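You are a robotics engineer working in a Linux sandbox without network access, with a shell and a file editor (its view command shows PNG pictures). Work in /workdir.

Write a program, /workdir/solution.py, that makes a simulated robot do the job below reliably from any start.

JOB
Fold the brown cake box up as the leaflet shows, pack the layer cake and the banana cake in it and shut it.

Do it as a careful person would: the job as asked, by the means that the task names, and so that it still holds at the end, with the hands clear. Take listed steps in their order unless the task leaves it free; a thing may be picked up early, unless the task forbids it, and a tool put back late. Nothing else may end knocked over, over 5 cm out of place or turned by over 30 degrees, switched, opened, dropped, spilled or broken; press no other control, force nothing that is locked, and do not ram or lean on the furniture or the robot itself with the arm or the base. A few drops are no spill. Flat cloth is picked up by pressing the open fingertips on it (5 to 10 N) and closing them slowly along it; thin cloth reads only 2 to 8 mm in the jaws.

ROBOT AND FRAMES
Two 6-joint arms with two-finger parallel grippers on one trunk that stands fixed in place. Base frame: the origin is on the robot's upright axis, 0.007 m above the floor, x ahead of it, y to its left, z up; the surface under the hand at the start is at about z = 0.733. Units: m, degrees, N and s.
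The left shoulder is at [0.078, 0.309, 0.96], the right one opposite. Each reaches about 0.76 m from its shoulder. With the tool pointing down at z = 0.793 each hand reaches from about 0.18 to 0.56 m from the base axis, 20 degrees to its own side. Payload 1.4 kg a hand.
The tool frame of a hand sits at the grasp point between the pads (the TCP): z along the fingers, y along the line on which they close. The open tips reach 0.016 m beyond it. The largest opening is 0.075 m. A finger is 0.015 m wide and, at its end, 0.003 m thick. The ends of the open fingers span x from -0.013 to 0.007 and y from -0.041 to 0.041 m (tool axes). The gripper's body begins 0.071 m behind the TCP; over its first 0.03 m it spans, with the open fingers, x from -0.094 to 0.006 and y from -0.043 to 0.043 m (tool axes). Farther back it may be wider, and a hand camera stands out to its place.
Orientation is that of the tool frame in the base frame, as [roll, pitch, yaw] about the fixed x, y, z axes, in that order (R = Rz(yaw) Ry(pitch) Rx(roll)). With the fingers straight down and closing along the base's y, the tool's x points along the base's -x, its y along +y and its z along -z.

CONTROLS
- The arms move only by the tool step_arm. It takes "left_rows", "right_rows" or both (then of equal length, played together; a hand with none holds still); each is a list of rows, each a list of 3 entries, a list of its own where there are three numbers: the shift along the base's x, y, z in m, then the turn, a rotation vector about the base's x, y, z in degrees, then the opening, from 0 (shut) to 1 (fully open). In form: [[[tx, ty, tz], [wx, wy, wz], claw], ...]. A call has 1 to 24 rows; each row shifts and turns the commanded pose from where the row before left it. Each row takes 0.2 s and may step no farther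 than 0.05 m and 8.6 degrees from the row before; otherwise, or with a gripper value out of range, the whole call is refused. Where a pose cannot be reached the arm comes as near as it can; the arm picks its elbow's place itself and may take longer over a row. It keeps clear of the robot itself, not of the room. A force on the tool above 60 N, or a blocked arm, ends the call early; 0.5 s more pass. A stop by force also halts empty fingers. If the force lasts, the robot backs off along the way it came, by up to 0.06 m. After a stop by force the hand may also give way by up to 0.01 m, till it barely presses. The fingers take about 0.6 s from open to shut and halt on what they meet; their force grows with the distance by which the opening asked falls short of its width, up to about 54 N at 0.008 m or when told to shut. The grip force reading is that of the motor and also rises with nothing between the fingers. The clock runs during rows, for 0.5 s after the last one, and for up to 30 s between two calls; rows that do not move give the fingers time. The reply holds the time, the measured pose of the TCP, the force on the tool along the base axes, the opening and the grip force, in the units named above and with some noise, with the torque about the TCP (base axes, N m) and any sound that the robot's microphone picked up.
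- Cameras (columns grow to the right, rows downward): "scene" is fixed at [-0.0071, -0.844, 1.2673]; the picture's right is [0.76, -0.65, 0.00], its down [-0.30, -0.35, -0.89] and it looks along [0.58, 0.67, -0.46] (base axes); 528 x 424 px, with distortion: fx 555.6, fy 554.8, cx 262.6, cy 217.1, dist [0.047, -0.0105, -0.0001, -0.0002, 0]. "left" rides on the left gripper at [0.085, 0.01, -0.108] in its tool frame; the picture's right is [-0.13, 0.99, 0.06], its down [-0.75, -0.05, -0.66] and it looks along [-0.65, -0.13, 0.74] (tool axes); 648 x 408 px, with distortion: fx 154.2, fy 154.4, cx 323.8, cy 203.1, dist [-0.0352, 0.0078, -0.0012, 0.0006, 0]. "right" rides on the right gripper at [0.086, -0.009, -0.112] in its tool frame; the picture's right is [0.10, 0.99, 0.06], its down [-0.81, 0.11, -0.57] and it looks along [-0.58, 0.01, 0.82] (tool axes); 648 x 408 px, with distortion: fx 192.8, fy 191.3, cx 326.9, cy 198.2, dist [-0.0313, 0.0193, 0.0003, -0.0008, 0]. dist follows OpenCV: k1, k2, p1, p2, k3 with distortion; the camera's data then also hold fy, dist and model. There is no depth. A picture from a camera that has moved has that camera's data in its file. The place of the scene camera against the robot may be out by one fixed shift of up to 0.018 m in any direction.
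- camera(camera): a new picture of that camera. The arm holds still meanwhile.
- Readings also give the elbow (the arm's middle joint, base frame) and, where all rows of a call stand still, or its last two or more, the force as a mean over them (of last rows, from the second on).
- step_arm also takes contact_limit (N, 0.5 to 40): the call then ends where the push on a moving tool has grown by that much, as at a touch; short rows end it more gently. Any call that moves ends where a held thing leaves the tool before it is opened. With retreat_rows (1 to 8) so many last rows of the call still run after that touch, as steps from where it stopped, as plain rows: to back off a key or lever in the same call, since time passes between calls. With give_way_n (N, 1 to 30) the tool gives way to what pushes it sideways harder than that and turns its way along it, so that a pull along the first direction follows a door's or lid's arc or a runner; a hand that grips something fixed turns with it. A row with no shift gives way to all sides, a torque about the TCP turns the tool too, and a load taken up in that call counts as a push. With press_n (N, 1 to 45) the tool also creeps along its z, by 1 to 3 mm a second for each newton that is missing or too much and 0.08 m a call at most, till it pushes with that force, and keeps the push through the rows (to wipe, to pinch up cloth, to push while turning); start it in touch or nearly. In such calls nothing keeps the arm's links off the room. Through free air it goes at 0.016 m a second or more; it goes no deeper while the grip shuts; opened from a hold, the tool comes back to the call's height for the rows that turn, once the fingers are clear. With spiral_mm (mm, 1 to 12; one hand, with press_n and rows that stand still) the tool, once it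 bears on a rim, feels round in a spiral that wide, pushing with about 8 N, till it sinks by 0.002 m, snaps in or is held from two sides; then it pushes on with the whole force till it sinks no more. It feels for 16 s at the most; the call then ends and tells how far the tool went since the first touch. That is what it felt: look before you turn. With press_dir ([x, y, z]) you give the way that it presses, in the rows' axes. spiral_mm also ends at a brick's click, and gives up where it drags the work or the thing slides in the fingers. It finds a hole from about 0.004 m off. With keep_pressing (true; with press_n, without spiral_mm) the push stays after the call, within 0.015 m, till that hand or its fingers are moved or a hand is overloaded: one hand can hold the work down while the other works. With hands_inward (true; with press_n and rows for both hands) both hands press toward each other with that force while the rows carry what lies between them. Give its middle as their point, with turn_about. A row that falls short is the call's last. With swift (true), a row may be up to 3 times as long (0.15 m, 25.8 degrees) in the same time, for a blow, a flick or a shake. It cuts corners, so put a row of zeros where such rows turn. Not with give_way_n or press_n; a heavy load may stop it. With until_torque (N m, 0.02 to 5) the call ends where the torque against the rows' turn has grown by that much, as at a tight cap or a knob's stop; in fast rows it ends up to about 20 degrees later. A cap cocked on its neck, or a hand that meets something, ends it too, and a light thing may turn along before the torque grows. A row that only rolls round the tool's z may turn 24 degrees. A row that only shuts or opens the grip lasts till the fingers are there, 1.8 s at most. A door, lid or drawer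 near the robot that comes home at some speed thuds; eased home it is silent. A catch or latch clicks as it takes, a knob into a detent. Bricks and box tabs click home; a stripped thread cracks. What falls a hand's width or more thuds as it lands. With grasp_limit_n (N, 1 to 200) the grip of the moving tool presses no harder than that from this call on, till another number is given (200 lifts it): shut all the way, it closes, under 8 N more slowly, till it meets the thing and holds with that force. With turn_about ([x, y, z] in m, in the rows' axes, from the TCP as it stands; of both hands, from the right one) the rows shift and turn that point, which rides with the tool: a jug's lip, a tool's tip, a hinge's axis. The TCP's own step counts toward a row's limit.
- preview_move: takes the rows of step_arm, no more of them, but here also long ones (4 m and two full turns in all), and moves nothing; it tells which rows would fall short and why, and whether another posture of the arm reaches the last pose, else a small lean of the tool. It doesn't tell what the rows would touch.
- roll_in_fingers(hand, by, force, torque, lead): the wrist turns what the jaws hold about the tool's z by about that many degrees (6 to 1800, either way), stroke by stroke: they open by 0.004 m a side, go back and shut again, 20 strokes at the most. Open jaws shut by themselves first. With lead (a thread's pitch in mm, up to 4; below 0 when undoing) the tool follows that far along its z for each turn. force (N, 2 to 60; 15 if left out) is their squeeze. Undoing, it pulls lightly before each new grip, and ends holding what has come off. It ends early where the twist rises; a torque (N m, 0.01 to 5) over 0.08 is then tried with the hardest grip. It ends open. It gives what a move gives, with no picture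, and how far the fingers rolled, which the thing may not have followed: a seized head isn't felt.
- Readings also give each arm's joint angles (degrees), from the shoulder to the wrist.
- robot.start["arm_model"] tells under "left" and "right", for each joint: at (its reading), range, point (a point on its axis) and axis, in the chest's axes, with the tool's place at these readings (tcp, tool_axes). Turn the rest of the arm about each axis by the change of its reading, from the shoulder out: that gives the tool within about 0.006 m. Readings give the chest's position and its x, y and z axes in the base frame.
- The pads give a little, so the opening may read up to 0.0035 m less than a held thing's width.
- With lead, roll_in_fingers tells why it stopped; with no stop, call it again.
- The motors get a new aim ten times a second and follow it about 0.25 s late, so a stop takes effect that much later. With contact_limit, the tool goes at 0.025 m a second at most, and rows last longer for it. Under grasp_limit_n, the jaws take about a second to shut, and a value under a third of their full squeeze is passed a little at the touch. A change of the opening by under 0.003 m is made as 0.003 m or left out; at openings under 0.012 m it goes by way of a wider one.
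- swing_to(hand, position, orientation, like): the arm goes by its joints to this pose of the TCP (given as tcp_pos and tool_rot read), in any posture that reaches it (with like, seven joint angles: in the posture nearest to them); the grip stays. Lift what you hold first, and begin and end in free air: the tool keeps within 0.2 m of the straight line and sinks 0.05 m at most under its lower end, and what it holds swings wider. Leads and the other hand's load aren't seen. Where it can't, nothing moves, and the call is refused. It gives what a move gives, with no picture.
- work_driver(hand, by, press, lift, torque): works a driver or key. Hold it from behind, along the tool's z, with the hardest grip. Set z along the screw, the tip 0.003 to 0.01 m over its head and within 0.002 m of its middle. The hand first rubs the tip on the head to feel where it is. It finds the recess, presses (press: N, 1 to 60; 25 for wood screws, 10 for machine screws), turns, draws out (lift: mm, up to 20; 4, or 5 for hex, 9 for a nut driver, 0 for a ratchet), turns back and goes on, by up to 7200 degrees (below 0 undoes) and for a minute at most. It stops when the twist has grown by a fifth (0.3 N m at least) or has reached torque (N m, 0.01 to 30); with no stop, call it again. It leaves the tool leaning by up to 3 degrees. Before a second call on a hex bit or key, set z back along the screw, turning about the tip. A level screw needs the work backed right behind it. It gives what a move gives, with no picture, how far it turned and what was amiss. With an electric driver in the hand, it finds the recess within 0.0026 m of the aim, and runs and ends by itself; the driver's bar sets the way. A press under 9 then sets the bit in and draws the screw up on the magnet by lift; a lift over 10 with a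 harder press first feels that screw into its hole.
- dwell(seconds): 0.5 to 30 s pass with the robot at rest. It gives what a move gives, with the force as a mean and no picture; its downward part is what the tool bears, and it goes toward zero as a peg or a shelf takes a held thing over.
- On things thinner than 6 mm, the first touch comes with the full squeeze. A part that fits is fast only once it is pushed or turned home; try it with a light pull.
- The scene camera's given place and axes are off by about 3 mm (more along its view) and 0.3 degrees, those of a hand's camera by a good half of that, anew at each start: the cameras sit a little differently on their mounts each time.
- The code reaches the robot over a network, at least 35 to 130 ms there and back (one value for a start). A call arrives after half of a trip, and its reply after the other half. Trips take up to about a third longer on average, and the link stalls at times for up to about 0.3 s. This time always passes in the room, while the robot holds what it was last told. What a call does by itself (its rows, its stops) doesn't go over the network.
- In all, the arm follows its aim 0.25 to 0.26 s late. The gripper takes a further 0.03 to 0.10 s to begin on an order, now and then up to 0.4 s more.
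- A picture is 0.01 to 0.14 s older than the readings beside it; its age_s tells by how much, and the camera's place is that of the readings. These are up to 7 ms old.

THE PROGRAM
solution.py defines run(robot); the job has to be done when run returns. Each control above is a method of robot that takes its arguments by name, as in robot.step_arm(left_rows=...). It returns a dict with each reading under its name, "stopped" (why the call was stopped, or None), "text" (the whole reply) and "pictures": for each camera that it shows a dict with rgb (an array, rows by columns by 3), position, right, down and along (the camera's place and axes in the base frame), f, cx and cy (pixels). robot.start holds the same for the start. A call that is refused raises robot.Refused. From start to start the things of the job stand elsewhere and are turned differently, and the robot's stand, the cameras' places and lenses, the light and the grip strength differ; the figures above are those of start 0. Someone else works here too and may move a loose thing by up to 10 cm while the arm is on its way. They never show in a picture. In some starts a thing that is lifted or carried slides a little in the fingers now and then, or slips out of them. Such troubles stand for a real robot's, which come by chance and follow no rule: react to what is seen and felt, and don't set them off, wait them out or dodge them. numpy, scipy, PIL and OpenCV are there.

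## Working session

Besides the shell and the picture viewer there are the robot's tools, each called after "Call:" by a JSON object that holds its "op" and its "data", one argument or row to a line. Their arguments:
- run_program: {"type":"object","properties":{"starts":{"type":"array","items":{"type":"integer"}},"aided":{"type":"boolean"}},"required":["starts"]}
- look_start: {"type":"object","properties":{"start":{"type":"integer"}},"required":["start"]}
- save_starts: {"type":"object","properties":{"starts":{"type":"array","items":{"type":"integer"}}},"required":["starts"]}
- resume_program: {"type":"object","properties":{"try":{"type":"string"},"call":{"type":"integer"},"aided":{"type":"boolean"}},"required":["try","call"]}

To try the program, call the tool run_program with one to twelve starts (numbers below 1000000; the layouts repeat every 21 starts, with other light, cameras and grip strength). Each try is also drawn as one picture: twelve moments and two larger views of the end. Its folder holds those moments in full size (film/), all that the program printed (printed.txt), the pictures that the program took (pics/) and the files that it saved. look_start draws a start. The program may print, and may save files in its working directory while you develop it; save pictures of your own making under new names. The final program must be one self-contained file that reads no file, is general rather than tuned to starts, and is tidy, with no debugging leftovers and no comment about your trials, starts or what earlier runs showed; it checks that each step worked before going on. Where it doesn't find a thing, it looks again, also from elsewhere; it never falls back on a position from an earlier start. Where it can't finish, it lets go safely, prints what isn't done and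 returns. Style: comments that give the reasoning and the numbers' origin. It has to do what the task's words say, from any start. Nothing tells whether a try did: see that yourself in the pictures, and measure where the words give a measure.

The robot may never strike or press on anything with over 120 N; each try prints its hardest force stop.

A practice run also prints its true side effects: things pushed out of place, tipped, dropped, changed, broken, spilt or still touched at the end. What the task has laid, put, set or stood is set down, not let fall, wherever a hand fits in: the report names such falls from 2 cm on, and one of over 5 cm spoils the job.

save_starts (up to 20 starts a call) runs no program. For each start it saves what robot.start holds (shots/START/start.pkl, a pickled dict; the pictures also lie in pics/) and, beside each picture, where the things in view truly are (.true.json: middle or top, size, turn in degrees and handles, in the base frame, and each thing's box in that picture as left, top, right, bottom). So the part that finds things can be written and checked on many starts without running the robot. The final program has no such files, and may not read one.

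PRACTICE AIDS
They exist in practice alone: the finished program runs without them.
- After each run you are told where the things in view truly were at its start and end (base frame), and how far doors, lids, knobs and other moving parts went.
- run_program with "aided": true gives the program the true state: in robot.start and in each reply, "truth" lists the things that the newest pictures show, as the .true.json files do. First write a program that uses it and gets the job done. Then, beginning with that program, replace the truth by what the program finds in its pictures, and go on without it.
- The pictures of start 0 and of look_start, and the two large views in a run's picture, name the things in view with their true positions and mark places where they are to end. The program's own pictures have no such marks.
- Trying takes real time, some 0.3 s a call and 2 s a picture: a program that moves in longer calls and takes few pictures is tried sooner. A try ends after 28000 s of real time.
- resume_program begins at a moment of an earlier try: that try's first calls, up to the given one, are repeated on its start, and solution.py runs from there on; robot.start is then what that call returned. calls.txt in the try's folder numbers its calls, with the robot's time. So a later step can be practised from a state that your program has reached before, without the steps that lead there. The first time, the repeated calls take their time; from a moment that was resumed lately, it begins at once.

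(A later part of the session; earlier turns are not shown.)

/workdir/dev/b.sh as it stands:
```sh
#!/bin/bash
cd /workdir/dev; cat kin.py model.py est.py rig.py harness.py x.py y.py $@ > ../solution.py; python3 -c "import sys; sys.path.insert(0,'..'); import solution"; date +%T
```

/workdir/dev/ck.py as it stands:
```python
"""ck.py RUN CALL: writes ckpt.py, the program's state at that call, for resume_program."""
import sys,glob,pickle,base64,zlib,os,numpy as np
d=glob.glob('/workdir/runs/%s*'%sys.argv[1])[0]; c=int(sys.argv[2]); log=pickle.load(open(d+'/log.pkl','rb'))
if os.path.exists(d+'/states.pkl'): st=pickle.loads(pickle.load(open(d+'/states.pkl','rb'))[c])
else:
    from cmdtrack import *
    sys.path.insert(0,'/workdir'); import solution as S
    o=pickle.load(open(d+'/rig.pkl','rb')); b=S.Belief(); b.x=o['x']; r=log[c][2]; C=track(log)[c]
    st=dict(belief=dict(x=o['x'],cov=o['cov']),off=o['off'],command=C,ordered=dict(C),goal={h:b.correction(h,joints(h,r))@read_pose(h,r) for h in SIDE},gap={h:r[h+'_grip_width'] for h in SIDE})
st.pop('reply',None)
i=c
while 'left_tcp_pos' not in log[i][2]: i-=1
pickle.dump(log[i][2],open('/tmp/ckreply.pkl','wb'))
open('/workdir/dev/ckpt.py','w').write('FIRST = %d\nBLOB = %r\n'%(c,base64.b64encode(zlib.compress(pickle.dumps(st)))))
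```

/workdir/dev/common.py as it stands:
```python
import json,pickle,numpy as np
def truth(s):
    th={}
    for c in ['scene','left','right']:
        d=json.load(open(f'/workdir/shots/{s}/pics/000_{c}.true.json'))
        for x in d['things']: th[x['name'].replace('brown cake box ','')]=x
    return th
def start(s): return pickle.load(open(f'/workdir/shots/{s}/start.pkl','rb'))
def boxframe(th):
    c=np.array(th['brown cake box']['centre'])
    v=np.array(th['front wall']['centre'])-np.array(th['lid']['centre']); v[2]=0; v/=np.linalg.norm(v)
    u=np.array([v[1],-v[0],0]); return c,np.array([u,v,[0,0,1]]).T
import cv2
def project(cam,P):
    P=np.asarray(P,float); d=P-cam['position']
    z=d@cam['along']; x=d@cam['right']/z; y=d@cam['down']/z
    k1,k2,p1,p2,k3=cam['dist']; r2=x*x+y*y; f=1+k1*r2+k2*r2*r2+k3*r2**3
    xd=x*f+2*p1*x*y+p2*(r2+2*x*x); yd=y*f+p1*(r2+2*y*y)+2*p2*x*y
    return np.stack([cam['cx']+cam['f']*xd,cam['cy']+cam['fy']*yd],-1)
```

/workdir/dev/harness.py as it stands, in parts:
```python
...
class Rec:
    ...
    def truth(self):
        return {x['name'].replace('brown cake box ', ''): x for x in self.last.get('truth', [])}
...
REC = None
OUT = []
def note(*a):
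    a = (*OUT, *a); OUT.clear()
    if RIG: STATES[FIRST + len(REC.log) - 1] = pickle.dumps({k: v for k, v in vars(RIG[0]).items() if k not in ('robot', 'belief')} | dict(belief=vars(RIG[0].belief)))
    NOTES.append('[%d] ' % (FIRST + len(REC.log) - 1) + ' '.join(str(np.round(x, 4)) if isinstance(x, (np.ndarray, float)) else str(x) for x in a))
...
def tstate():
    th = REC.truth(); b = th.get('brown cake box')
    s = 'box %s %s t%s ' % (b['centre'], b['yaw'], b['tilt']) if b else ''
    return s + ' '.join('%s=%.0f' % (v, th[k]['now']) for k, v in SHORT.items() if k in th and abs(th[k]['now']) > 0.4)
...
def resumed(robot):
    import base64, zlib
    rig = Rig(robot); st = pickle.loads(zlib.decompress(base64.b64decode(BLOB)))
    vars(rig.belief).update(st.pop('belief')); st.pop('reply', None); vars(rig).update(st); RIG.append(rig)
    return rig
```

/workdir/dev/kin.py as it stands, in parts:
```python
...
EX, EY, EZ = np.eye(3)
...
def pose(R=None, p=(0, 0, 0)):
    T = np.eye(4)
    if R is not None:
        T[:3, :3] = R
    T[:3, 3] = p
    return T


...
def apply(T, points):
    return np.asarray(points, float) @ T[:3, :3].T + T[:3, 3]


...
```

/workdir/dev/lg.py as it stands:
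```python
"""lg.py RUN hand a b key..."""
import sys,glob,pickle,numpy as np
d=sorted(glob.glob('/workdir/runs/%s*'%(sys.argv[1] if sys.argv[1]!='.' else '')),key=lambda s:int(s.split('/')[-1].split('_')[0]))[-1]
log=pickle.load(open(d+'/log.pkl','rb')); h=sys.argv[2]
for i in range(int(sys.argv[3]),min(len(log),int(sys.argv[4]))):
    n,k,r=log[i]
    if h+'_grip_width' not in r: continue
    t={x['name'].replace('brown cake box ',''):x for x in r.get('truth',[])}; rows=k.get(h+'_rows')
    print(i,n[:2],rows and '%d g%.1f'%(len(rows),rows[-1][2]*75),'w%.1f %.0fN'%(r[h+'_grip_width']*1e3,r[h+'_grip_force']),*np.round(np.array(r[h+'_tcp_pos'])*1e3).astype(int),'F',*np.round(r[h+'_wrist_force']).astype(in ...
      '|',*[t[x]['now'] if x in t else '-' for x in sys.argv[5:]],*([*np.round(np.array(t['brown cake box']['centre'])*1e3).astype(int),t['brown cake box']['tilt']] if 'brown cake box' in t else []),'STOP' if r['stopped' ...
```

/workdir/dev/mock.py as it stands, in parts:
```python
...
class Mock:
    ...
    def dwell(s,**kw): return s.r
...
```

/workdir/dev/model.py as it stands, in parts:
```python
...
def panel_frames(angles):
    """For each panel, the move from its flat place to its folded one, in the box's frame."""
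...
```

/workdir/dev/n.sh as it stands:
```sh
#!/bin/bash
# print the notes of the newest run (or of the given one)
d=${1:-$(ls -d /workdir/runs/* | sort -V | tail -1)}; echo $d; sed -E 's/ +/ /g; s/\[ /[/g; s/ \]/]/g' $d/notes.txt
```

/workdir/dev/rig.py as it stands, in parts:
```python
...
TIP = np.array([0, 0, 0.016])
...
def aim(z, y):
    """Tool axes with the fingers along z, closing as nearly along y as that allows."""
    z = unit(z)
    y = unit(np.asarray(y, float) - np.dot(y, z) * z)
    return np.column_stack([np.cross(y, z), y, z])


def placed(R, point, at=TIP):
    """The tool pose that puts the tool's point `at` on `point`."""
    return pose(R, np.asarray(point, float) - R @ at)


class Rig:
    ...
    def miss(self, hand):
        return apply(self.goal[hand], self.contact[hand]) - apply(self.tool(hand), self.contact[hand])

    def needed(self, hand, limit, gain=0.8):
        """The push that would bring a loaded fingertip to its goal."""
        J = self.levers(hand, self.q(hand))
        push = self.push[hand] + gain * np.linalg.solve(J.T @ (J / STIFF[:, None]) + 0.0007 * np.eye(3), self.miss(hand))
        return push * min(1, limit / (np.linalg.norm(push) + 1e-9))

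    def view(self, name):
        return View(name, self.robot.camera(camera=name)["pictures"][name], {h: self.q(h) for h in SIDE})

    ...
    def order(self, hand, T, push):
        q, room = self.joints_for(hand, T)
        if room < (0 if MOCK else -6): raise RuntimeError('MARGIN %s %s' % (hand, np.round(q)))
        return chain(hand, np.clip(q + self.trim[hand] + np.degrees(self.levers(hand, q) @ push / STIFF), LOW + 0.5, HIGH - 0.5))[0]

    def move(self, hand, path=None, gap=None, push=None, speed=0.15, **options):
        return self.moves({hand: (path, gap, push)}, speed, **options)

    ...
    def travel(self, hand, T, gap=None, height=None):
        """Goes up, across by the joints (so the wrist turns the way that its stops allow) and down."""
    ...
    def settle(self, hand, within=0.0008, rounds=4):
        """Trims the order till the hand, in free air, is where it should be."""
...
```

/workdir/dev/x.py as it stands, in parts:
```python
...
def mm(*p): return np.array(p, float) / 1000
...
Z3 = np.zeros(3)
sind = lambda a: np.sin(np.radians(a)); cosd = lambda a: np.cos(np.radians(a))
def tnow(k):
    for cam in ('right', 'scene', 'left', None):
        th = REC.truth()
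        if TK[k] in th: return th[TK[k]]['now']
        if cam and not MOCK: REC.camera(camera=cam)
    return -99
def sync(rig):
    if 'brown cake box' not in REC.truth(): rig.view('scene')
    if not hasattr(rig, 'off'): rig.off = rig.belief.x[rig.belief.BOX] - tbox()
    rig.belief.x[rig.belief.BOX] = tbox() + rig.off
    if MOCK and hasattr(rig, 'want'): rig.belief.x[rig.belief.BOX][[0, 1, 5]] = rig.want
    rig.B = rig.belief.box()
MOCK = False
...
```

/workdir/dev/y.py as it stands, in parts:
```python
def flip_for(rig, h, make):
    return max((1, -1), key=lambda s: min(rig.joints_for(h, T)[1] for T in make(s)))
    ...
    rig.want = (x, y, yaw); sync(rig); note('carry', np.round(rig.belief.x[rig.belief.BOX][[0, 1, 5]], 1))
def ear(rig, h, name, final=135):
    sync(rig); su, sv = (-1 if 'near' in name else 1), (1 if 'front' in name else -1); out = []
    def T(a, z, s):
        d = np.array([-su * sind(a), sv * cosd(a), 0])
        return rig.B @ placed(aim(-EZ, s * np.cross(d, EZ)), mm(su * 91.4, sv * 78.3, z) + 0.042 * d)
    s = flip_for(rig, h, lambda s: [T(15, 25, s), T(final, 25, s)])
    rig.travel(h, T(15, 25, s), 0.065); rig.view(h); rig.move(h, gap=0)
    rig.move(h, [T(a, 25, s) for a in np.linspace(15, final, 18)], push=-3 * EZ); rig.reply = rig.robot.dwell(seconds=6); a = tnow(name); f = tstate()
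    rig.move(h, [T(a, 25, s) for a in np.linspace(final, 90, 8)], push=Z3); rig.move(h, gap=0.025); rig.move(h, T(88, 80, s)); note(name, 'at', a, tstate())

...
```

```bash
cd /workdir/dev; ./n.sh
```

```text
/workdir/runs/026_start5
[213] r90:90/46/22(w51,3N) m-6,-0,-7 p-3,-1,4 r105:90/63/24(w48,1N) m-6,-0,-5 p-4,-1,3 r120:90/91/23(w42,1N) m-2,-1,1 p-4,-2,2 r135:90/98/36(w37,1N) m3,-2,1 p-4,-2,2 r145:90/98/40(w33,2N) m2,-2,-6 p-4,-2,2 r152:90/98/50(w32,1N) m6,-1,-3 p-4,-2,1 r152:90/98/53(w32,1N) m8,-1,1 p-3,-3,-0 box [0.41, -0.03, 0.746] -180.0 t0 RS=90 LS=90 RFE=90 LFE=90 RBE=81 LBE=80 FW=90 WT=98 IW=53
[216] low:90/98/60(w26,3N) m8,-1,-5 p-3,-2,-0 pinch:90/76/92(w17,40N) m8,1,-5 p-3,-2,-0 dwell:90/72/108(w9,52N) chest axes: [[1.0, 0.0, 0.0002], [0.0, 1.0, 0.0], [-0.0002, box [0.41, -0.03, 0.746] -180.0 t0 RS=88 LS=90 RFE=90 LFE=90 RBE=81 LBE=80 FW=90 WT=72 IW=108
[220] open:90/77/102(w40,0N) box [0.41, -0.03, 0.746] -180.0 t0 RS=89 LS=90 RFE=90 LFE=90 RBE=81 LBE=80 FW=90 WT=78 IW=101
[230] carry [412.3 -58.6 0.]
[263] ['heard: click, click'] rock:40(w56,11N) free:15(w75,0N) rock:55(w52,6N) free:23(w75,0N) LEFT fork:79(w5,10N) shut:80(w5,9N) z31 over:110(w4,7N) rest:62(w40,0N) up:79(w47,1N) fold:138(w27,0N) held:154(w24,0N) rest:91(w60,0N) near wing box [0.428, -0.059, 0.746] -180.0 t0 RS=89 LS=90 RFE=90 RBE=81 LBE=80 WT=80 IW=99 RW=91
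[303] rock:43(w59,8N) free:17(w75,0N) rock:60(w54,11N) free:28(w75,0N) LEFT fork:85(w4,5N) shut:88(w2,52N) z24 over:116(w2,52N) rest:66(w40,0N) up:84(w47,1N) fold:147(w27,0N) held:149(w27,0N) rest:88(w60,0N) far wing box [0.428, -0.058, 0.746] 180.0 t0 RS=89 LS=90 LFE=90 RBE=81 LBE=80 WT=80 IW=99 RW=91 LW=88
[340] rock:44(w60,12N) free:17(w75,0N) rock:61(w55,10N) free:27(w75,0N) LEFT fork:85(w4,4N) shut:89(w2,52N) z25 over:117(w2,52N) rest:66(w40,0N) up:85(w47,0N) fold:160(w24,0N) held:161(w24,0N) rest:96(w60,0N) flap box [0.433, -0.055, 0.746] 179.0 t0 RS=89 LS=90 RFE=90 RBE=81 LBE=80 FW=90 WT=80 RW=91 LW=88 FL=96
```

```bash
cd /workdir/dev; python3 - <<'E'
import pickle
log=pickle.load(open('/workdir/runs/026_start5/log.pkl','rb'))
for i,x in enumerate(log):
    if x and 'heard' in x[2].get('text',''): print(i,x[0],[k for k in x[2] if 'hear' in k], x[2].get('heard'))
E
python3 lg.py 026 right 228 240 'wall top' 'inner wall'
cat > e10.py <<'E'
def shut(rig):
    h = 'right'; sync(rig)
    def log(t): OUT.append('%s:%.0f/%.0f/%.0f' % (t, tnow('back'), tnow('lid'), tnow('flap')))
    def fb(): OUT.append('m%.0f,%.0f,%.0f p%.0f,%.0f,%.0f' % (*rig.miss(h) * 1000, *rig.push[h]))
    R = aim([0.2, -1, -1], [1, 0, 0]); rig.contact['left'] = TIP
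    rig.travel('left', rig.B @ placed(R, mm(0, 80, 70), mm(-6, 0, 16)), 0); rig.settle('left'); rig.move('left', [rig.B @ placed(R, mm(0, 80, 55), mm(-6, 0, 16))] * 2, push=[Z3, -12 * EZ]); rig.view('left')
    Fr = lambda b, l, f: panel_frames(dict(back=b, lid=l, flap=f))
    G = lambda s: placed(aim([0, 1, 0], [0, 0, s]), mm(0, -287.2 - 22, 0))
    way = [(0, 0, 100), (10, 3, 105), (20, 6, 105), (30, 9, 105), (42, 12, 105)]
    s = flip_for(rig, h, lambda s: [rig.B @ Fr(*w)['flap'] @ G(s) for w in way]); P = [rig.B @ Fr(*w)['flap'] @ G(s) for w in way]
    rig.travel(h, P[0], 0.04); rig.move(h, gap=0); rig.move(h, P, speed=0.1); rig.reply = rig.robot.dwell(seconds=4); log('lift'); rig.view('scene')
    rig.move(h, P[2]); rig.move(h, gap=0.06); rig.move(h, P[2] @ pose(None, mm(0, 0, -60))); log('rest'); note(tstate())
    b0, l0 = (20, 3) if MOCK else (tnow('back'), tnow('lid')); sync(rig)
    def T(b, l, r, t, off=0): return rig.B @ placed(aim([0, sind(t), -cosd(t)], [0, 1, 0]), apply(Fr(b, l, 0)['lid'], mm(0, -134.5 - r, -3 - off)))
    rig.travel(h, T(b0, l0, 200, 55, 10), 0, 0.17); rig.move(h, [T(b0, l0, 140, 58, 10), T(b0, l0, 125, 58, 3)]); log('in')
    for b, l, t in [(40, 10, 58), (60, 15, 58), (80, 20, 55), (90, 30, 45), (90, 45, 35), (90, 58, 25)]:
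        rig.move(h, [T(b0 + (b - b0) * k, l0 + (l - l0) * k, 120, t) for k in (0.5, 1)], push=rig.needed(h, 6), speed=0.1); b0, l0 = b, l; log('go'); fb()
    rig.view('scene'); rig.view('left'); rig.reply = rig.robot.dwell(seconds=1); note(tstate())
    for l in (66, 72, 76, 80, 85, 90, 90):
        rig.move(h, T(90, l, 120, 20), push=rig.needed(h, 8), speed=0.05); log('l%d' % l); fb()
    rig.view('scene'); rig.view('left'); rig.reply = rig.robot.dwell(seconds=10); note(rig.reply.get('heard'), tstate())
    rig.move('left', push=Z3); rig.move('left', pose(None, mm(0, 40, 30)) @ rig.goal['left'])
    rig.move(h, T(90, 90, 120, 20, 100), push=Z3, speed=0.05); log('off'); rig.view('scene'); rig.reply = rig.robot.dwell(seconds=10); log('later'); note(tstate())
def main(robot):
    rig = resumed(robot); shut(rig)
E
python3 ck.py 026 340; ./b.sh ckpt.py e10.py; python3 mock.py 5
```

```text
236 step_arm ['heard'] click, click
228 st 1 g0.0 w2.0 52N 327 -61 779 F -1 0 -2 | 80.2 98.9 421 -63 747 1 
229 st 1 g70.0 w70.4 0N 327 -61 781 F 0 1 -1 | 80.3 98.9 422 -62 746 0 
230 st 3 g70.0 w70.4 0N 328 -62 840 F 2 4 -2 | 80.3 98.9 422 -62 746 0 
231 st 24 g67.2 w67.3 0N 324 -255 850 F 0 0 -1 | 80.3 98.9 422 -62 746 0 
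232 st 6 g67.2 w67.3 0N 322 -294 826 F 0 1 2 | 80.3 98.9 422 -62 746 0 
233 st 4 g67.2 w67.3 0N 323 -294 772 F 0 0 2 | 80.3 98.9 422 -62 746 0 
234 st 1 g67.2 w67.3 0N 320 -293 768 F 4 -2 -1 | 80.3 98.9 422 -62 746 0 
236 st 11 g67.2 w67.2 0N 311 -294 758 F 0 0 24 | 80.4 98.7 422 -62 746 0 
237 st 1 g0.0 w60.4 10N 313 -295 758 F 2 0 22 | 80.4 98.7 421 -63 746 0 
238 st 6 g0.0 w56.4 11N 332 -294 768 F -3 -2 24 | 80.4 98.7 421 -63 746 0 
239 st 15 g75.0 w75.0 0N 318 -293 764 F 4 1 -1 | 80.4 98.7 421 -62 746 0 
10:04:27
[346] EXC RuntimeError('MARGIN right [24. 55. 63. 95. 53. 45.]') order:393 < moves:416 < move:397 < shut:701 < main:715
mock done 7
```

```bash
cd /workdir/dev; sed -i 's/placed(aim(\[0, 1, 0\], \[0, 0, s\])/placed(aim([0.35, 1, 0], [0, 0, s])/' e10.py; ./b.sh ckpt.py e10.py; python3 mock.py 5
```

```text
10:04:35
[352] EXC RuntimeError('MARGIN right [ -8.  44.  65.  91.  -8. -17.]') order:393 < moves:416 < move:397 < travel:466 < shut:705 < main:715
mock done 13
```

```bash
cd /workdir/dev; sed -i 's/room < (0 if MOCK else -6)/room < (-4 if MOCK else -8)/' rig.py; ./b.sh ckpt.py e10.py; python3 mock.py 5
```

```text
10:05:05
[352] EXC RuntimeError('MARGIN right [-11.  46.  63.  92. -12. -19.]') order:393 < moves:416 < move:397 < travel:466 < shut:705 < main:715
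mock done 13
```

```bash
cd /workdir/dev; sed -i 's/placed(aim(\[0, sind(t), -cosd(t)\], \[0, 1, 0\])/placed(aim([0.3, sind(t), -cosd(t)], [0, 1, 0])/' e10.py; ./b.sh ckpt.py e10.py; python3 mock.py 5
```

```text
10:05:13
mock done 39
```

Call:
{"op": "resume_program", "data": {
  "try": "026_start5",
  "call": 340,
  "aided": true
}}

```text
start 5: the program ran to its end; ended at 673 s after 17 calls; force stops 2, the hardest at 60 N; side effects: none; picture: runs/027_start5/film.png
truly, at the start (base frame, m): brown cake box middle [0.488, -0.129, 0.746], turned 174.0 degrees; layer cake middle [0.45, 0.303, 0.759], turned 161.0 degrees; brown cake box inside top [0.487, -0.131, 0.747], turned 174.0 degrees; banana cake middle [0.654, 0.12, 0.759], turned 58.0 degrees; brown cake box right side middle [0.37, -0.117, 0.746], turned to 0.0 degrees (shut 90.0, open 0.0); brown cake box right back ear middle [0.36, -0.225, 0.746], turned to 0.0 degrees (shut 90.0, open 0.0); brown cake box right front ear middle [0.381, -0.01, 0.746], turned to -0.0 degrees (shut 90.0, open 0.0); brown cake box right lid wing middle [0.36, -0.332, 0.746], turned to 0.0 degrees (shut 90.0, open 0.0); brown cake box back wall middle [0.477, -0.237, 0.746], turned to -0.0 degrees (shut 90.0, open 0.0); brown cake box front wall middle [0.498, -0.021, 0.746], turned to -0.0 degrees (shut 90.0, open 0.0); brown cake box lid middle [0.467, -0.339, 0.746], turned to 0.0 degrees (shut 90.0, open 0.0); brown cake box wall top middle [0.501, 0.008, 0.746], turned to -0.0 degrees (shut 90.0, open 0.0); brown cake box inner wall middle [0.504, 0.038, 0.746], turned to -0.0 degrees (shut 90.0, open 0.0); brown cake box left side middle [0.605, -0.141, 0.746], turned to 0.0 degrees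 (shut 90.0, open 0.0); brown cake box left back ear middle [0.594, -0.248, 0.746], turned to 0.0 degrees (shut 90.0, open 0.0); brown cake box lid flap middle [0.457, -0.437, 0.746], turned to 0.0 degrees (shut 90.0, open 0.0)
truly, at the end (base frame, m): brown cake box middle [0.433, -0.038, 0.746], turned 179.0 degrees; layer cake middle [0.45, 0.303, 0.759], turned 162.0 degrees; brown cake box inside top [0.432, -0.04, 0.748], turned 179.0 degrees; banana cake middle [0.654, 0.12, 0.759], turned 58.0 degrees; brown cake box lid flap middle [0.425, -0.323, 0.773], turned to 96.2 degrees (shut 90.0, open 0.0); brown cake box front wall middle [0.435, 0.044, 0.772], turned to 89.5 degrees (shut 90.0, open 0.0); brown cake box inner wall middle [0.434, 0.036, 0.774], turned to 98.7 degrees (shut 90.0, open 0.0); brown cake box wall top middle [0.435, 0.04, 0.799], turned to 80.5 degrees (shut 90.0, open 0.0); brown cake box lid middle [0.427, -0.249, 0.748], turned to 2.7 degrees (shut 90.0, open 0.0); brown cake box left lid wing middle [0.515, -0.254, 0.769], turned to 88.4 degrees (shut 90.0, open 0.0); brown cake box right side middle [0.341, -0.036, 0.773], turned to 89.2 degrees (shut 90.0, open 0.0); brown cake box right lid wing middle [0.34, -0.25, 0.769], turned to 91.0 degrees (shut 90.0, open 0.0); brown cake box left side middle [0.524, -0.041, 0.773], turned to 89.9 degrees (shut 90.0, open 0.0); brown cake box right back ear middle [0.367, -0.12, 0.773], turned to 80.6 degrees (shut 90.0, open 0.0); brown cake box back wall middle [0.43, -0.147, 0.746], turned to -1.0 degrees (shut 90.0, open 0.0); brown cake box left back ear middle [0.493, -0.123, 0.773], turned to 80.1 degrees (shut 90.0, open 0.0)
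truly, parts that move: brown cake box right side turns from 90 (shut) to 0 (open) degrees: 0 at the start, 0 to 90 on the way, 89.2 at the end; brown cake box right back ear turns from 90 (shut) to 0 (open) degrees: 0 at the start, 0 to 81.1 on the way, 80.6 at the end; brown cake box right front ear turns from 90 (shut) to 0 (open) degrees: -0 at the start, -0 to 90.7 on the way, 89.6 at the end; brown cake box right lid wing turns from 90 (shut) to 0 (open) degrees: 0 at the start, 0 to 153.9 on the way, 91 at the end; brown cake box back wall turns from 90 (shut) to 0 (open) degrees: -0 at the start, -1.1 to 14.2 on the way, -1 at the end; brown cake box front wall turns from 90 (shut) to 0 (open) degrees: -0 at the start, -0 to 90.5 on the way, 89.5 at the end; brown cake box lid turns from 90 (shut) to 0 (open) degrees: 0 at the start, -0.1 to 16.3 on the way, 2.7 at the end; brown cake box wall top turns from 90 (shut) to 0 (open) degrees: -0 at the start, -0 to 97.9 on the way, 80.5 at the end
[357] ['stops so far: 1, the hardest at 60 N', 'stopped in row 3 (right hand): the force on the tool passed its limit at 60 N (the readings are from after the stop); the commanded pose is now the measured one'] ['stops so far: 2, the hardest at 60 N', 'stopped in row 2 (right hand): the force on the tool passed its limit at 60 N (the readings are from after the stop); the commanded pose is now the measured one'] EXC RuntimeError('anomaly') play:441 < moves:419 < move:397 < shut:705 < main:715
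```

```bash
cd /workdir/dev; ./n.sh
```

```text
/workdir/runs/027_start5
[354] lift:14/16/116 rest:-1/3/96 box [0.432, -0.046, 0.746] 178.0 t0 RS=89 LS=90 RBE=81 LBE=80 FW=90 WT=80 IW=99 BW=-1 LID=3 RW=91 LW=88 FL=96
[357] ['stops so far: 1, the hardest at 60 N', 'stopped in row 3 (right hand): the force on the tool passed its limit at 60 N (the readings are from after the stop); the commanded pose is now the measured one'] ['stops so far: 2, the hardest at 60 N', 'stopped in row 2 (right hand): the force on the tool passed its limit at 60 N (the readings are from after the stop); the commanded pose is now the measured one'] EXC RuntimeError('anomaly') play:441 < moves:419 < move:397 < shut:705 < main:715
```

```bash
cd /workdir/dev; python3 lg.py . left 341 355 'back wall' 'lid'; python3 lg.py . right 345 355; python3 pic.py . 345l 350s
```

```text
341 st 17 g0.0 w0.0 38N 427 50 814 F 1 0 2 | -0.0 0.0 433 -55 746 0 
342 st 1 g0.0 w0.0 38N 426 40 828 F 6 -2 -3 | -0.0 0.0 433 -55 746 0 
343 st 1 g0.0 w0.0 38N 428 40 835 F 0 0 -2 | -0.0 0.0 433 -55 746 0 
344 st 6 g0.0 w0.0 38N 388 72 772 F 0 0 3 | -0.0 0.0 433 -55 746 0 
346 st None w0.0 38N 389 72 773 F 0 0 1 | -0.0 0.0 433 -55 746 0 
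347 st None w0.0 39N 389 72 773 F 0 1 1 | -0.0 0.0 432 -54 746 0 
348 st None w0.0 38N 389 73 772 F 0 1 0 | 14.2 16.3 434 -39 764 13 
349 dw None w0.0 38N 389 73 772 F 0 1 0 | 14.2 16.3 434 -39 764 13 
351 st None w0.0 38N 389 73 772 F 0 0 1 | 3.5 7.7 432 -45 757 8 
352 st None w0.0 38N 389 73 772 F 0 0 0 | -1.1 2.9 432 -46 746 0 
353 st None w0.0 39N 389 73 772 F 2 0 1 | - 2.9 432 -46 746 0 
346 st 7 g40.0 w39.9 0N 428 -333 789 F 0 0 2 | 433 -55 746 0 
347 st 1 g0.0 w2.0 52N 428 -334 788 F 0 -1 1 | 432 -54 746 0 
348 st 13 g0.0 w2.0 52N 427 -233 924 F -4 -9 1 | 434 -39 764 13 
349 dw None w2.0 52N 427 -233 924 F -1 -4 0 | 434 -39 764 13 
351 st 4 g0.0 w2.0 52N 427 -294 861 F 5 4 -2 | 432 -45 757 8 
352 st 1 g60.0 w60.4 0N 426 -294 860 F 1 2 0 | 432 -46 746 0 
353 st 2 g60.0 w60.4 0N 406 -257 901 F 2 1 -2 | 432 -46 746 0 
```

View /tmp/a.png

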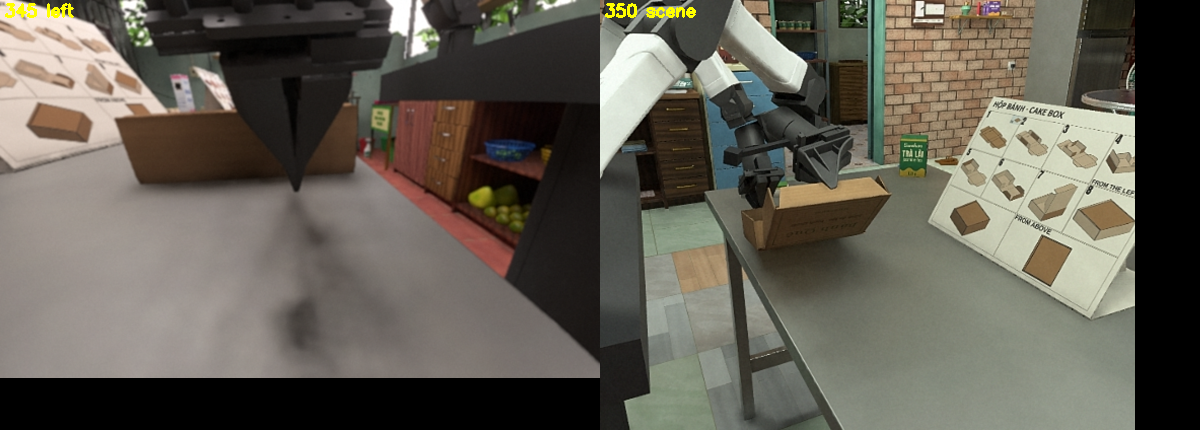

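```bash
cd /workdir/dev; python3 - <<'E'
s=open('e10.py').read()
a=s.index("    R = aim([0.2, -1, -1]"); b=s.index("    Fr = lambda")
s=s[:a]+'''    W = lambda s: rig.B @ placed(aim([0.35, 0, -1], [0, s, 0]), mm(-25, 78, 25)); W = W(flip_for(rig, 'left', lambda s: [W(s)]))
    rig.travel('left', W, 0.04); rig.settle('left', 0.002); rig.move('left', gap=0.005)
'''+s[b:]
s=s.replace("    b0, l0 = (20, 3) if MOCK else (tnow('back'), tnow('lid')); sync(rig)","    b0, l0 = (20, 3) if MOCK else (tnow('back'), tnow('lid')); sync(rig); assert b0 + l0 > 15")
s=s.replace("(80, 20, 55), (90, 30, 45), (90, 45, 35), (90, 58, 25)]:","(80, 18, 55), (90, 22, 50), (90, 23, 50), (90, 45, 35), (90, 58, 25)]:")
s=s.replace("log('go'); fb()\n","""log('go'); fb()
        if l == 23:
            rig.reply = rig.robot.dwell(seconds=4); rig.view('scene'); rig.move('left', gap=0.035); up = pose(None, mm(0, 0, 42)) @ W
            rig.move('left', [up, pose(None, mm(0, 110, 0)) @ up]); rig.travel('left', rig.B @ placed(aim([0.2, -1, -1], [1, 0, 0]), mm(0, 100, 60)), 0, 0.06); note(tstate()); sync(rig)
""")
open('e10.py','w').write(s)
E
./b.sh ckpt.py e10.py; python3 mock.py 5
```

```text
10:11:54
mock done 44
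```

Call:
{"op": "resume_program", "data": {
  "try": "026_start5",
  "call": 340,
  "aided": true
}}

```text
start 5: the program ran to its end; ended at 663 s after 12 calls; force stops 0; side effects: order box front is still touched; order box inner is still touched; picture: runs/028_start5/film.png
truly, at the start (base frame, m): brown cake box middle [0.488, -0.129, 0.746], turned 174.0 degrees; layer cake middle [0.45, 0.303, 0.759], turned 161.0 degrees; brown cake box inside top [0.487, -0.131, 0.747], turned 174.0 degrees; banana cake middle [0.654, 0.12, 0.759], turned 58.0 degrees; brown cake box right side middle [0.37, -0.117, 0.746], turned to 0.0 degrees (shut 90.0, open 0.0); brown cake box right back ear middle [0.36, -0.225, 0.746], turned to 0.0 degrees (shut 90.0, open 0.0); brown cake box right front ear middle [0.381, -0.01, 0.746], turned to -0.0 degrees (shut 90.0, open 0.0); brown cake box right lid wing middle [0.36, -0.332, 0.746], turned to 0.0 degrees (shut 90.0, open 0.0); brown cake box back wall middle [0.477, -0.237, 0.746], turned to -0.0 degrees (shut 90.0, open 0.0); brown cake box front wall middle [0.498, -0.021, 0.746], turned to -0.0 degrees (shut 90.0, open 0.0); brown cake box lid middle [0.467, -0.339, 0.746], turned to 0.0 degrees (shut 90.0, open 0.0); brown cake box wall top middle [0.501, 0.008, 0.746], turned to -0.0 degrees (shut 90.0, open 0.0); brown cake box inner wall middle [0.504, 0.038, 0.746], turned to -0.0 degrees (shut 90.0, open 0.0); brown cake box left side middle [0.605, -0.141, 0.746], turned to 0.0 degrees (shut 90.0, open 0.0); brown cake box left back ear middle [0.594, -0.248, 0.746], turned to 0.0 degrees (shut 90.0, open 0.0); brown cake box lid flap middle [0.457, -0.437, 0.746], turned to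 0.0 degrees (shut 90.0, open 0.0)
truly, at the end (base frame, m): brown cake box middle [0.431, -0.056, 0.746], turned 178.0 degrees; layer cake middle [0.45, 0.303, 0.759], turned 162.0 degrees; brown cake box inside top [0.431, -0.057, 0.747], turned 178.0 degrees; banana cake middle [0.654, 0.12, 0.759], turned 58.0 degrees; brown cake box inner wall middle [0.434, 0.02, 0.774], turned to 99.7 degrees (shut 90.0, open 0.0); brown cake box front wall middle [0.434, 0.026, 0.772], turned to 89.7 degrees (shut 90.0, open 0.0); brown cake box wall top middle [0.434, 0.023, 0.799], turned to 80.7 degrees (shut 90.0, open 0.0); brown cake box left front ear middle [0.496, 0.021, 0.773], turned to 89.6 degrees (shut 90.0, open 0.0); brown cake box right side middle [0.339, -0.053, 0.772], turned to 89.2 degrees (shut 90.0, open 0.0); brown cake box left side middle [0.523, -0.059, 0.772], turned to 89.2 degrees (shut 90.0, open 0.0); brown cake box right back ear middle [0.366, -0.136, 0.773], turned to 80.7 degrees (shut 90.0, open 0.0); brown cake box right lid wing middle [0.338, -0.261, 0.786], turned to 91.0 degrees (shut 90.0, open 0.0); brown cake box lid flap middle [0.422, -0.333, 0.802], turned to 96.3 degrees (shut 90.0, open 0.0); brown cake box lid middle [0.424, -0.265, 0.765], turned to 8.3 degrees (shut 90.0, open 0.0); brown cake box left back ear middle [0.491, -0.141, 0.773], turned to 80.6 degrees (shut 90.0, open 0.0); brown cake box back wall middle [0.428, -0.164, 0.747], turned to 3.7 degrees (shut 90.0, open 0.0)
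truly, parts that move: brown cake box right side turns from 90 (shut) to 0 (open) degrees: 0 at the start, 0 to 89.2 on the way, 89.2 at the end; brown cake box right back ear turns from 90 (shut) to 0 (open) degrees: 0 at the start, 0 to 80.7 on the way, 80.7 at the end; brown cake box right front ear turns from 90 (shut) to 0 (open) degrees: -0 at the start, -0 to -0 on the way, -0 at the end; brown cake box right lid wing turns from 90 (shut) to 0 (open) degrees: 0 at the start, 0 to 91 on the way, 91 at the end; brown cake box back wall turns from 90 (shut) to 0 (open) degrees: -0 at the start, -0 to 19.6 on the way, 3.7 at the end; brown cake box front wall turns from 90 (shut) to 0 (open) degrees: -0 at the start, -0 to 90.4 on the way, 89.7 at the end; brown cake box lid turns from 90 (shut) to 0 (open) degrees: 0 at the start, 0 to 27.6 on the way, 8.3 at the end; brown cake box wall top turns from 90 (shut) to 0 (open) degrees: -0 at the start, -0 to 80.9 on the way, 80.7 at the end
[352] EXC AssertionError() shut:703 < main:718
```

```bash
cd /workdir/dev; ./n.sh
```

```text
/workdir/runs/028_start5
[352] ['right hand out of reach, approached as far as the arm can: row 12 (row 12: the arm would meet the other arm; short by 0.012 m and 4.0 degrees)'] lift:20/28/101 ['right hand out of reach, approached as far as the arm can: row 1 (row 1: the arm would meet the other arm; short by 0.008 m and 2.0 degrees)'] rest:4/8/96 box [0.431, -0.056, 0.746] 178.0 t0 RS=89 LS=89 LFE=90 RBE=81 LBE=81 FW=90 WT=81 IW=100 BW=4 LID=8 RW=91 FL=96
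[352] EXC AssertionError() shut:703 < main:718
```

```bash
cd /workdir/dev; python3 - <<'E'
s=open('e10.py').read()
s=s.replace("way = [(0, 0, 100), (10, 3, 105), (20, 6, 105), (30, 9, 105), (42, 12, 105)]","way = [(0, 0, 100), (7, 5, 100), (12, 9, 100), (18, 14, 100), (25, 20, 100)]")
s=s.replace("assert b0 + l0 > 15","assert b0 + l0 > 7").replace("(20, 3) if MOCK","(5, 5) if MOCK")
s=s.replace("rig.travel(h, T(b0, l0, 200, 55, 10), 0, 0.17); rig.move(h, [T(b0, l0, 140, 58, 10), T(b0, l0, 125, 58, 3)]); log('in')",
"""low = lambda v, z: rig.B @ placed(aim([0.3, sind(58), -cosd(58)], [0, 1, 0]), mm(0, v, z))
    rig.travel(h, low(-320, 25), 0, 0.17); rig.move(h, low(-305, 8)); rig.settle(h, 0.002); rig.move(h, low(-262, 8), speed=0.08); log('in')""")
s=s.replace("[(40, 10, 58), (60, 15, 58),","[(14, 11, 58), (25, 18, 58), (42, 20, 58), (60, 20, 58),").replace("(80, 18, 55)","(80, 20, 55)")
open('e10.py','w').write(s)
E
./b.sh ckpt.py e10.py; python3 mock.py 5
```

```text
10:13:46
mock done 48
```

Call:
{"op": "resume_program", "data": {
  "try": "026_start5",
  "call": 340,
  "aided": true
}}

```text
start 5: the program ran to its end; ended at 730 s after 87 calls; force stops 0; side effects: none; picture: runs/029_start5/film.png
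truly, at the start (base frame, m): brown cake box middle [0.488, -0.129, 0.746], turned 174.0 degrees; layer cake middle [0.45, 0.303, 0.759], turned 161.0 degrees; brown cake box inside top [0.487, -0.131, 0.747], turned 174.0 degrees; banana cake middle [0.654, 0.12, 0.759], turned 58.0 degrees; brown cake box right side middle [0.37, -0.117, 0.746], turned to 0.0 degrees (shut 90.0, open 0.0); brown cake box right back ear middle [0.36, -0.225, 0.746], turned to 0.0 degrees (shut 90.0, open 0.0); brown cake box right front ear middle [0.381, -0.01, 0.746], turned to -0.0 degrees (shut 90.0, open 0.0); brown cake box right lid wing middle [0.36, -0.332, 0.746], turned to 0.0 degrees (shut 90.0, open 0.0); brown cake box back wall middle [0.477, -0.237, 0.746], turned to -0.0 degrees (shut 90.0, open 0.0); brown cake box front wall middle [0.498, -0.021, 0.746], turned to -0.0 degrees (shut 90.0, open 0.0); brown cake box lid middle [0.467, -0.339, 0.746], turned to 0.0 degrees (shut 90.0, open 0.0); brown cake box wall top middle [0.501, 0.008, 0.746], turned to -0.0 degrees (shut 90.0, open 0.0); brown cake box inner wall middle [0.504, 0.038, 0.746], turned to -0.0 degrees (shut 90.0, open 0.0); brown cake box left side middle [0.605, -0.141, 0.746], turned to 0.0 degrees (shut 90.0, open 0.0); brown cake box left back ear middle [0.594, -0.248, 0.746], turned to 0.0 degrees (shut 90.0, open 0.0); brown cake box lid flap middle [0.457, -0.437, 0.746], turned to 0.0 degrees (shut 90.0, open 0.0)
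truly, at the end (base frame, m): brown cake box middle [0.432, -0.052, 0.746], turned 179.0 degrees; layer cake middle [0.45, 0.303, 0.759], turned 162.0 degrees; brown cake box inside top [0.432, -0.054, 0.747], turned 179.0 degrees; banana cake middle [0.654, 0.12, 0.759], turned 58.0 degrees; brown cake box wall top middle [0.433, 0.026, 0.799], turned to 80.6 degrees (shut 90.0, open 0.0); brown cake box front wall middle [0.434, 0.029, 0.772], turned to 89.5 degrees (shut 90.0, open 0.0); brown cake box inner wall middle [0.433, 0.022, 0.774], turned to 98.5 degrees (shut 90.0, open 0.0); brown cake box right front ear middle [0.371, 0.027, 0.773], turned to 89.6 degrees (shut 90.0, open 0.0); brown cake box left front ear middle [0.496, 0.025, 0.773], turned to 89.6 degrees (shut 90.0, open 0.0); brown cake box right side middle [0.34, -0.051, 0.772], turned to 88.8 degrees (shut 90.0, open 0.0); brown cake box left side middle [0.524, -0.054, 0.772], turned to 88.8 degrees (shut 90.0, open 0.0); brown cake box right back ear middle [0.367, -0.134, 0.773], turned to 81.5 degrees (shut 90.0, open 0.0); brown cake box left back ear middle [0.493, -0.136, 0.773], turned to 81.5 degrees (shut 90.0, open 0.0); brown cake box back wall middle [0.43, -0.161, 0.748], turned to 4.2 degrees (shut 90.0, open 0.0); brown cake box right lid wing middle [0.342, -0.242, 0.809], turned to 91.0 degrees (shut 90.0, open 0.0); brown cake box lid middle [0.428, -0.252, 0.79], turned to 27.8 degrees (shut 90.0, open 0.0)
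truly, parts that move: brown cake box right side turns from 90 (shut) to 0 (open) degrees: 0 at the start, 0 to 89.2 on the way, 88.8 at the end; brown cake box right back ear turns from 90 (shut) to 0 (open) degrees: 0 at the start, 0 to 81.5 on the way, 81.5 at the end; brown cake box right front ear turns from 90 (shut) to 0 (open) degrees: -0 at the start, -0 to 89.6 on the way, 89.6 at the end; brown cake box right lid wing turns from 90 (shut) to 0 (open) degrees: 0 at the start, 0 to 91 on the way, 91 at the end; brown cake box back wall turns from 90 (shut) to 0 (open) degrees: -0 at the start, -0 to 24.1 on the way, 4.2 at the end; brown cake box front wall turns from 90 (shut) to 0 (open) degrees: -0 at the start, -0 to 90.4 on the way, 89.5 at the end; brown cake box lid turns from 90 (shut) to 0 (open) degrees: 0 at the start, 0 to 65 on the way, 27.8 at the end; brown cake box wall top turns from 90 (shut) to 0 (open) degrees: -0 at the start, -0 to 81.1 on the way, 80.6 at the end
```

```bash
cd /workdir/dev; ./n.sh
```

```text
/workdir/runs/029_start5
[352] lift:19/24/100 rest:3/8/96 box [0.432, -0.056, 0.746] 179.0 t0 RS=89 LS=89 LFE=90 RBE=81 FW=90 WT=81 IW=100 BW=3 LID=8 RW=91 LW=88 FL=96
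[374] in:3/8/96 go:12/17/96 m-3,3,4 p0,1,0 go:20/27/96 m0,-1,2 p-0,1,1 go:23/43/96 m3,-1,3 p-1,1,2 go:24/65/96 m-0,-2,-4 p-1,0,2 go:4/28/96 m2,-4,-3 p-1,-0,2 go:4/28/-99 m2,-2,-3 p-0,-1,1 go:4/28/-99 m1,-0,-2 p0,-1,1 box [0.432, -0.052, 0.746] 179.0 t0 RS=89 LS=89 RFE=90 LFE=90 RBE=82 LBE=82 FW=90 WT=81 IW=98 BW=4 LID=28 RW=91
[385] go:4/28/-99 m-1,-1,-2 p0,-0,0 go:4/28/-99 m0,1,2 p0,-0,0 box [0.432, -0.052, 0.746] 179.0 t0 RS=89 LS=89 RFE=90 LFE=90 RBE=82 LBE=82 FW=90 WT=81 IW=98 BW=4 LID=28 RW=91
[416] l66:4/28/-99 m-0,-0,1 p0,-0,0 l72:4/28/-99 m-0,-0,-1 p0,-1,1 l76:4/28/-99 m-1,-0,-2 p0,-1,0 l80:4/28/-99 m-0,-0,-1 p0,-0,0 l85:4/28/-99 m-1,1,-0 p0,-0,-0 l90:4/28/-99 m-0,-1,-0 p0,-0,-0 l90:4/28/-99 m-0,-1,-0 p0,-0,-0 None box [0.432, -0.052, 0.746] 179.0 t0 RS=89 LS=89 RFE=90 LFE=90 RBE=82 LBE=82 FW=90 WT=81 IW=98 BW=4 LID=28 RW=91
[427] off:4/28/-99 later:4/28/-99 box [0.432, -0.052, 0.746] 179.0 t0 RS=89 LS=89 RFE=90 LFE=90 RBE=82 LBE=82 FW=90 WT=81 IW=98 BW=4 LID=28 RW=91
```

```bash
cd /workdir/dev; python3 - <<'E'
s=open('y.py').read()
s=s.replace("def ear(rig, h, name, final=135):","def ear(rig, h, name, final=135, a0=15):").replace("T(15, 25, s)","T(a0, 25, s)").replace("np.linspace(15, final, 18)","np.linspace(a0, final, 18)").replace(", 25, s)",", 32, s)").replace("0.042 * d","0.047 * d")
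open('y.py','w').write(s)
s=open('e10.py').read()
s=s.replace("    Fr = lambda","    for n in ('far back ear', 'near back ear'): ear(rig, 'right', n, 154, 80)\n    Fr = lambda")
s=s.replace("log('go'); fb()\n","log('go'); fb(); assert MOCK or tnow('back') + tnow('lid') > b + l - 20\n")
s=s.replace("%.0f/%.0f/%.0f' % (t, tnow('back'), tnow('lid'), tnow('flap'))","%.0f/%.0f/%s' % (t, tnow('back'), tnow('lid'), REC.truth().get('lid flap', {}).get('now', ''))")
open('e10.py','w').write(s)
E
./b.sh ckpt.py e10.py; python3 mock.py 5
```

```text
10:16:55
mock done 64
```

Call:
{"op": "resume_program", "data": {
  "try": "026_start5",
  "call": 340,
  "aided": true
}}

```text
start 5: the program ran to its end; ended at 700 s after 30 calls; force stops 0; side effects: order box front is still touched; order box inner is still touched; picture: runs/030_start5/film.png
truly, at the start (base frame, m): brown cake box middle [0.488, -0.129, 0.746], turned 174.0 degrees; layer cake middle [0.45, 0.303, 0.759], turned 161.0 degrees; brown cake box inside top [0.487, -0.131, 0.747], turned 174.0 degrees; banana cake middle [0.654, 0.12, 0.759], turned 58.0 degrees; brown cake box right side middle [0.37, -0.117, 0.746], turned to 0.0 degrees (shut 90.0, open 0.0); brown cake box right back ear middle [0.36, -0.225, 0.746], turned to 0.0 degrees (shut 90.0, open 0.0); brown cake box right front ear middle [0.381, -0.01, 0.746], turned to -0.0 degrees (shut 90.0, open 0.0); brown cake box right lid wing middle [0.36, -0.332, 0.746], turned to 0.0 degrees (shut 90.0, open 0.0); brown cake box back wall middle [0.477, -0.237, 0.746], turned to -0.0 degrees (shut 90.0, open 0.0); brown cake box front wall middle [0.498, -0.021, 0.746], turned to -0.0 degrees (shut 90.0, open 0.0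); brown cake box lid middle [0.467, -0.339, 0.746], turned to 0.0 degrees (shut 90.0, open 0.0); brown cake box wall top middle [0.501, 0.008, 0.746], turned to -0.0 degrees (shut 90.0, open 0.0); brown cake box inner wall middle [0.504, 0.038, 0.746], turned to -0.0 degrees (shut 90.0, open 0.0); brown cake box left side middle [0.605, -0.141, 0.746], turned to 0.0 degrees (shut 90.0, open 0.0); brown cake box left back ear middle [0.594, -0.248, 0.746], turned to 0.0 degrees (shut 90.0, open 0.0); brown cake box lid flap middle [0.457, -0.437, 0.746], turned to 0.0 degrees (shut 90.0, open 0.0)
truly, at the end (base frame, m): brown cake box middle [0.432, -0.056, 0.746], turned 179.0 degrees; layer cake middle [0.45, 0.303, 0.759], turned 162.0 degrees; brown cake box inside top [0.432, -0.057, 0.747], turned 179.0 degrees; banana cake middle [0.654, 0.12, 0.759], turned 58.0 degrees; brown cake box inner wall middle [0.434, 0.02, 0.774], turned to 99.9 degrees (shut 90.0, open 0.0); brown cake box front wall middle [0.434, 0.026, 0.772], turned to 89.7 degrees (shut 90.0, open 0.0); brown cake box wall top middle [0.434, 0.023, 0.799], turned to 80.5 degrees (shut 90.0, open 0.0); brown cake box right side middle [0.34, -0.053, 0.772], turned to 88.8 degrees (shut 90.0, open 0.0); brown cake box lid flap middle [0.424, -0.339, 0.782], turned to 96.2 degrees (shut 90.0, open 0.0); brown cake box right lid wing middle [0.34, -0.266, 0.776], turned to 91.0 degrees (shut 90.0, open 0.0); brown cake box lid middle [0.426, -0.266, 0.756], turned to -1.8 degrees (shut 90.0, open 0.0); brown cake box left side middle [0.523, -0.058, 0.772], turned to 90.2 degrees (shut 90.0, open 0.0); brown cake box left lid wing middle [0.514, -0.271, 0.776], turned to 88.4 degrees (shut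 90.0, open 0.0); brown cake box right back ear middle [0.367, -0.136, 0.773], turned to 81.8 degrees (shut 90.0, open 0.0); brown cake box left back ear middle [0.492, -0.135, 0.772], turned to 90.0 degrees (shut 90.0, open 0.0); brown cake box back wall middle [0.429, -0.164, 0.748], turned to 5.5 degrees (shut 90.0, open 0.0)
truly, parts that move: brown cake box right side turns from 90 (shut) to 0 (open) degrees: 0 at the start, 0 to 89.3 on the way, 88.8 at the end; brown cake box right back ear turns from 90 (shut) to 0 (open) degrees: 0 at the start, 0 to 111.5 on the way, 81.8 at the end; brown cake box right front ear turns from 90 (shut) to 0 (open) degrees: -0 at the start, -0 to 90 on the way, 89.6 at the end; brown cake box right lid wing turns from 90 (shut) to 0 (open) degrees: 0 at the start, 0 to 91 on the way, 91 at the end; brown cake box back wall turns from 90 (shut) to 0 (open) degrees: -0 at the start, -0.1 to 26.8 on the way, 5.5 at the end; brown cake box front wall turns from 90 (shut) to 0 (open) degrees: -0 at the start, -0 to 90.4 on the way, 89.7 at the end; brown cake box lid turns from 90 (shut) to 0 (open) degrees: 0 at the start, -1.8 to 14.8 on the way, -1.8 at the end; brown cake box wall top turns from 90 (shut) to 0 (open) degrees: -0 at the start, -0 to 80.7 on the way, 80.5 at the end
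[370] EXC AssertionError() shut:704 < main:720
```

```bash
cd /workdir/dev; ./n.sh
```

```text
/workdir/runs/030_start5
[352] far back ear at 153.4 box [0.432, -0.055, 0.746] 179.0 t0 RS=89 LS=90 RFE=90 RBE=81 LBE=90 FW=90 WT=80 IW=100 RW=91 LW=88
[360] ['right hand out of reach, approached as far as the arm can: row 11 (row 11: the arm would meet the other arm; short by 0.004 m and 4.0 degrees)'] ['right hand out of reach, approached as far as the arm can: row 1 (row 1: the arm would meet the other arm; short by 0.001 m and 7.0 degrees)'] near back ear at 111.4 box [0.432, -0.055, 0.746] 179.0 t0 RS=89 LS=90 RFE=90 RBE=82 LBE=90 FW=90 WT=80 IW=100 RW=91 LW=88
[370] lift:27/14/101.9 rest:6/-2/96.2 box [0.432, -0.056, 0.746] 179.0 t0 RS=89 LS=90 RBE=82 LBE=90 FW=90 WT=80 IW=100 BW=6 LID=-2 RW=91 LW=88 FL=96
[370] EXC AssertionError() shut:704 < main:720
```

```bash
cd /workdir/dev; python3 - <<'E'
s=open('y.py').read()
s=s.replace("[T(a0, 32, s), T(final, 32, s)]","[T(15, 32, s), T(80, 32, s), T(final, 32, s)]")
open('y.py','w').write(s)
s=open('e10.py').read()
s=s.replace("    rig.travel('left', W, 0.04); rig.settle('left', 0.002); rig.move('left', gap=0.005)\n","").replace("('far back ear', 'near back ear')","('near back ear',)")
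s=s.replace("rig.move(h, P[2]); rig.move(h, gap=0.06); rig.move(h, P[2] @ pose(None, mm(0, 0, -60)))","rig.move(h, P[3]); rig.move(h, gap=0.075); rig.move(h, P[3] @ pose(None, mm(0, 0, -20)))")
open('e10.py','w').write(s)
E
python3 ck.py 030 352; ./b.sh ckpt.py e10.py; python3 mock.py 5
```

```text
10:19:21
mock done 53
```

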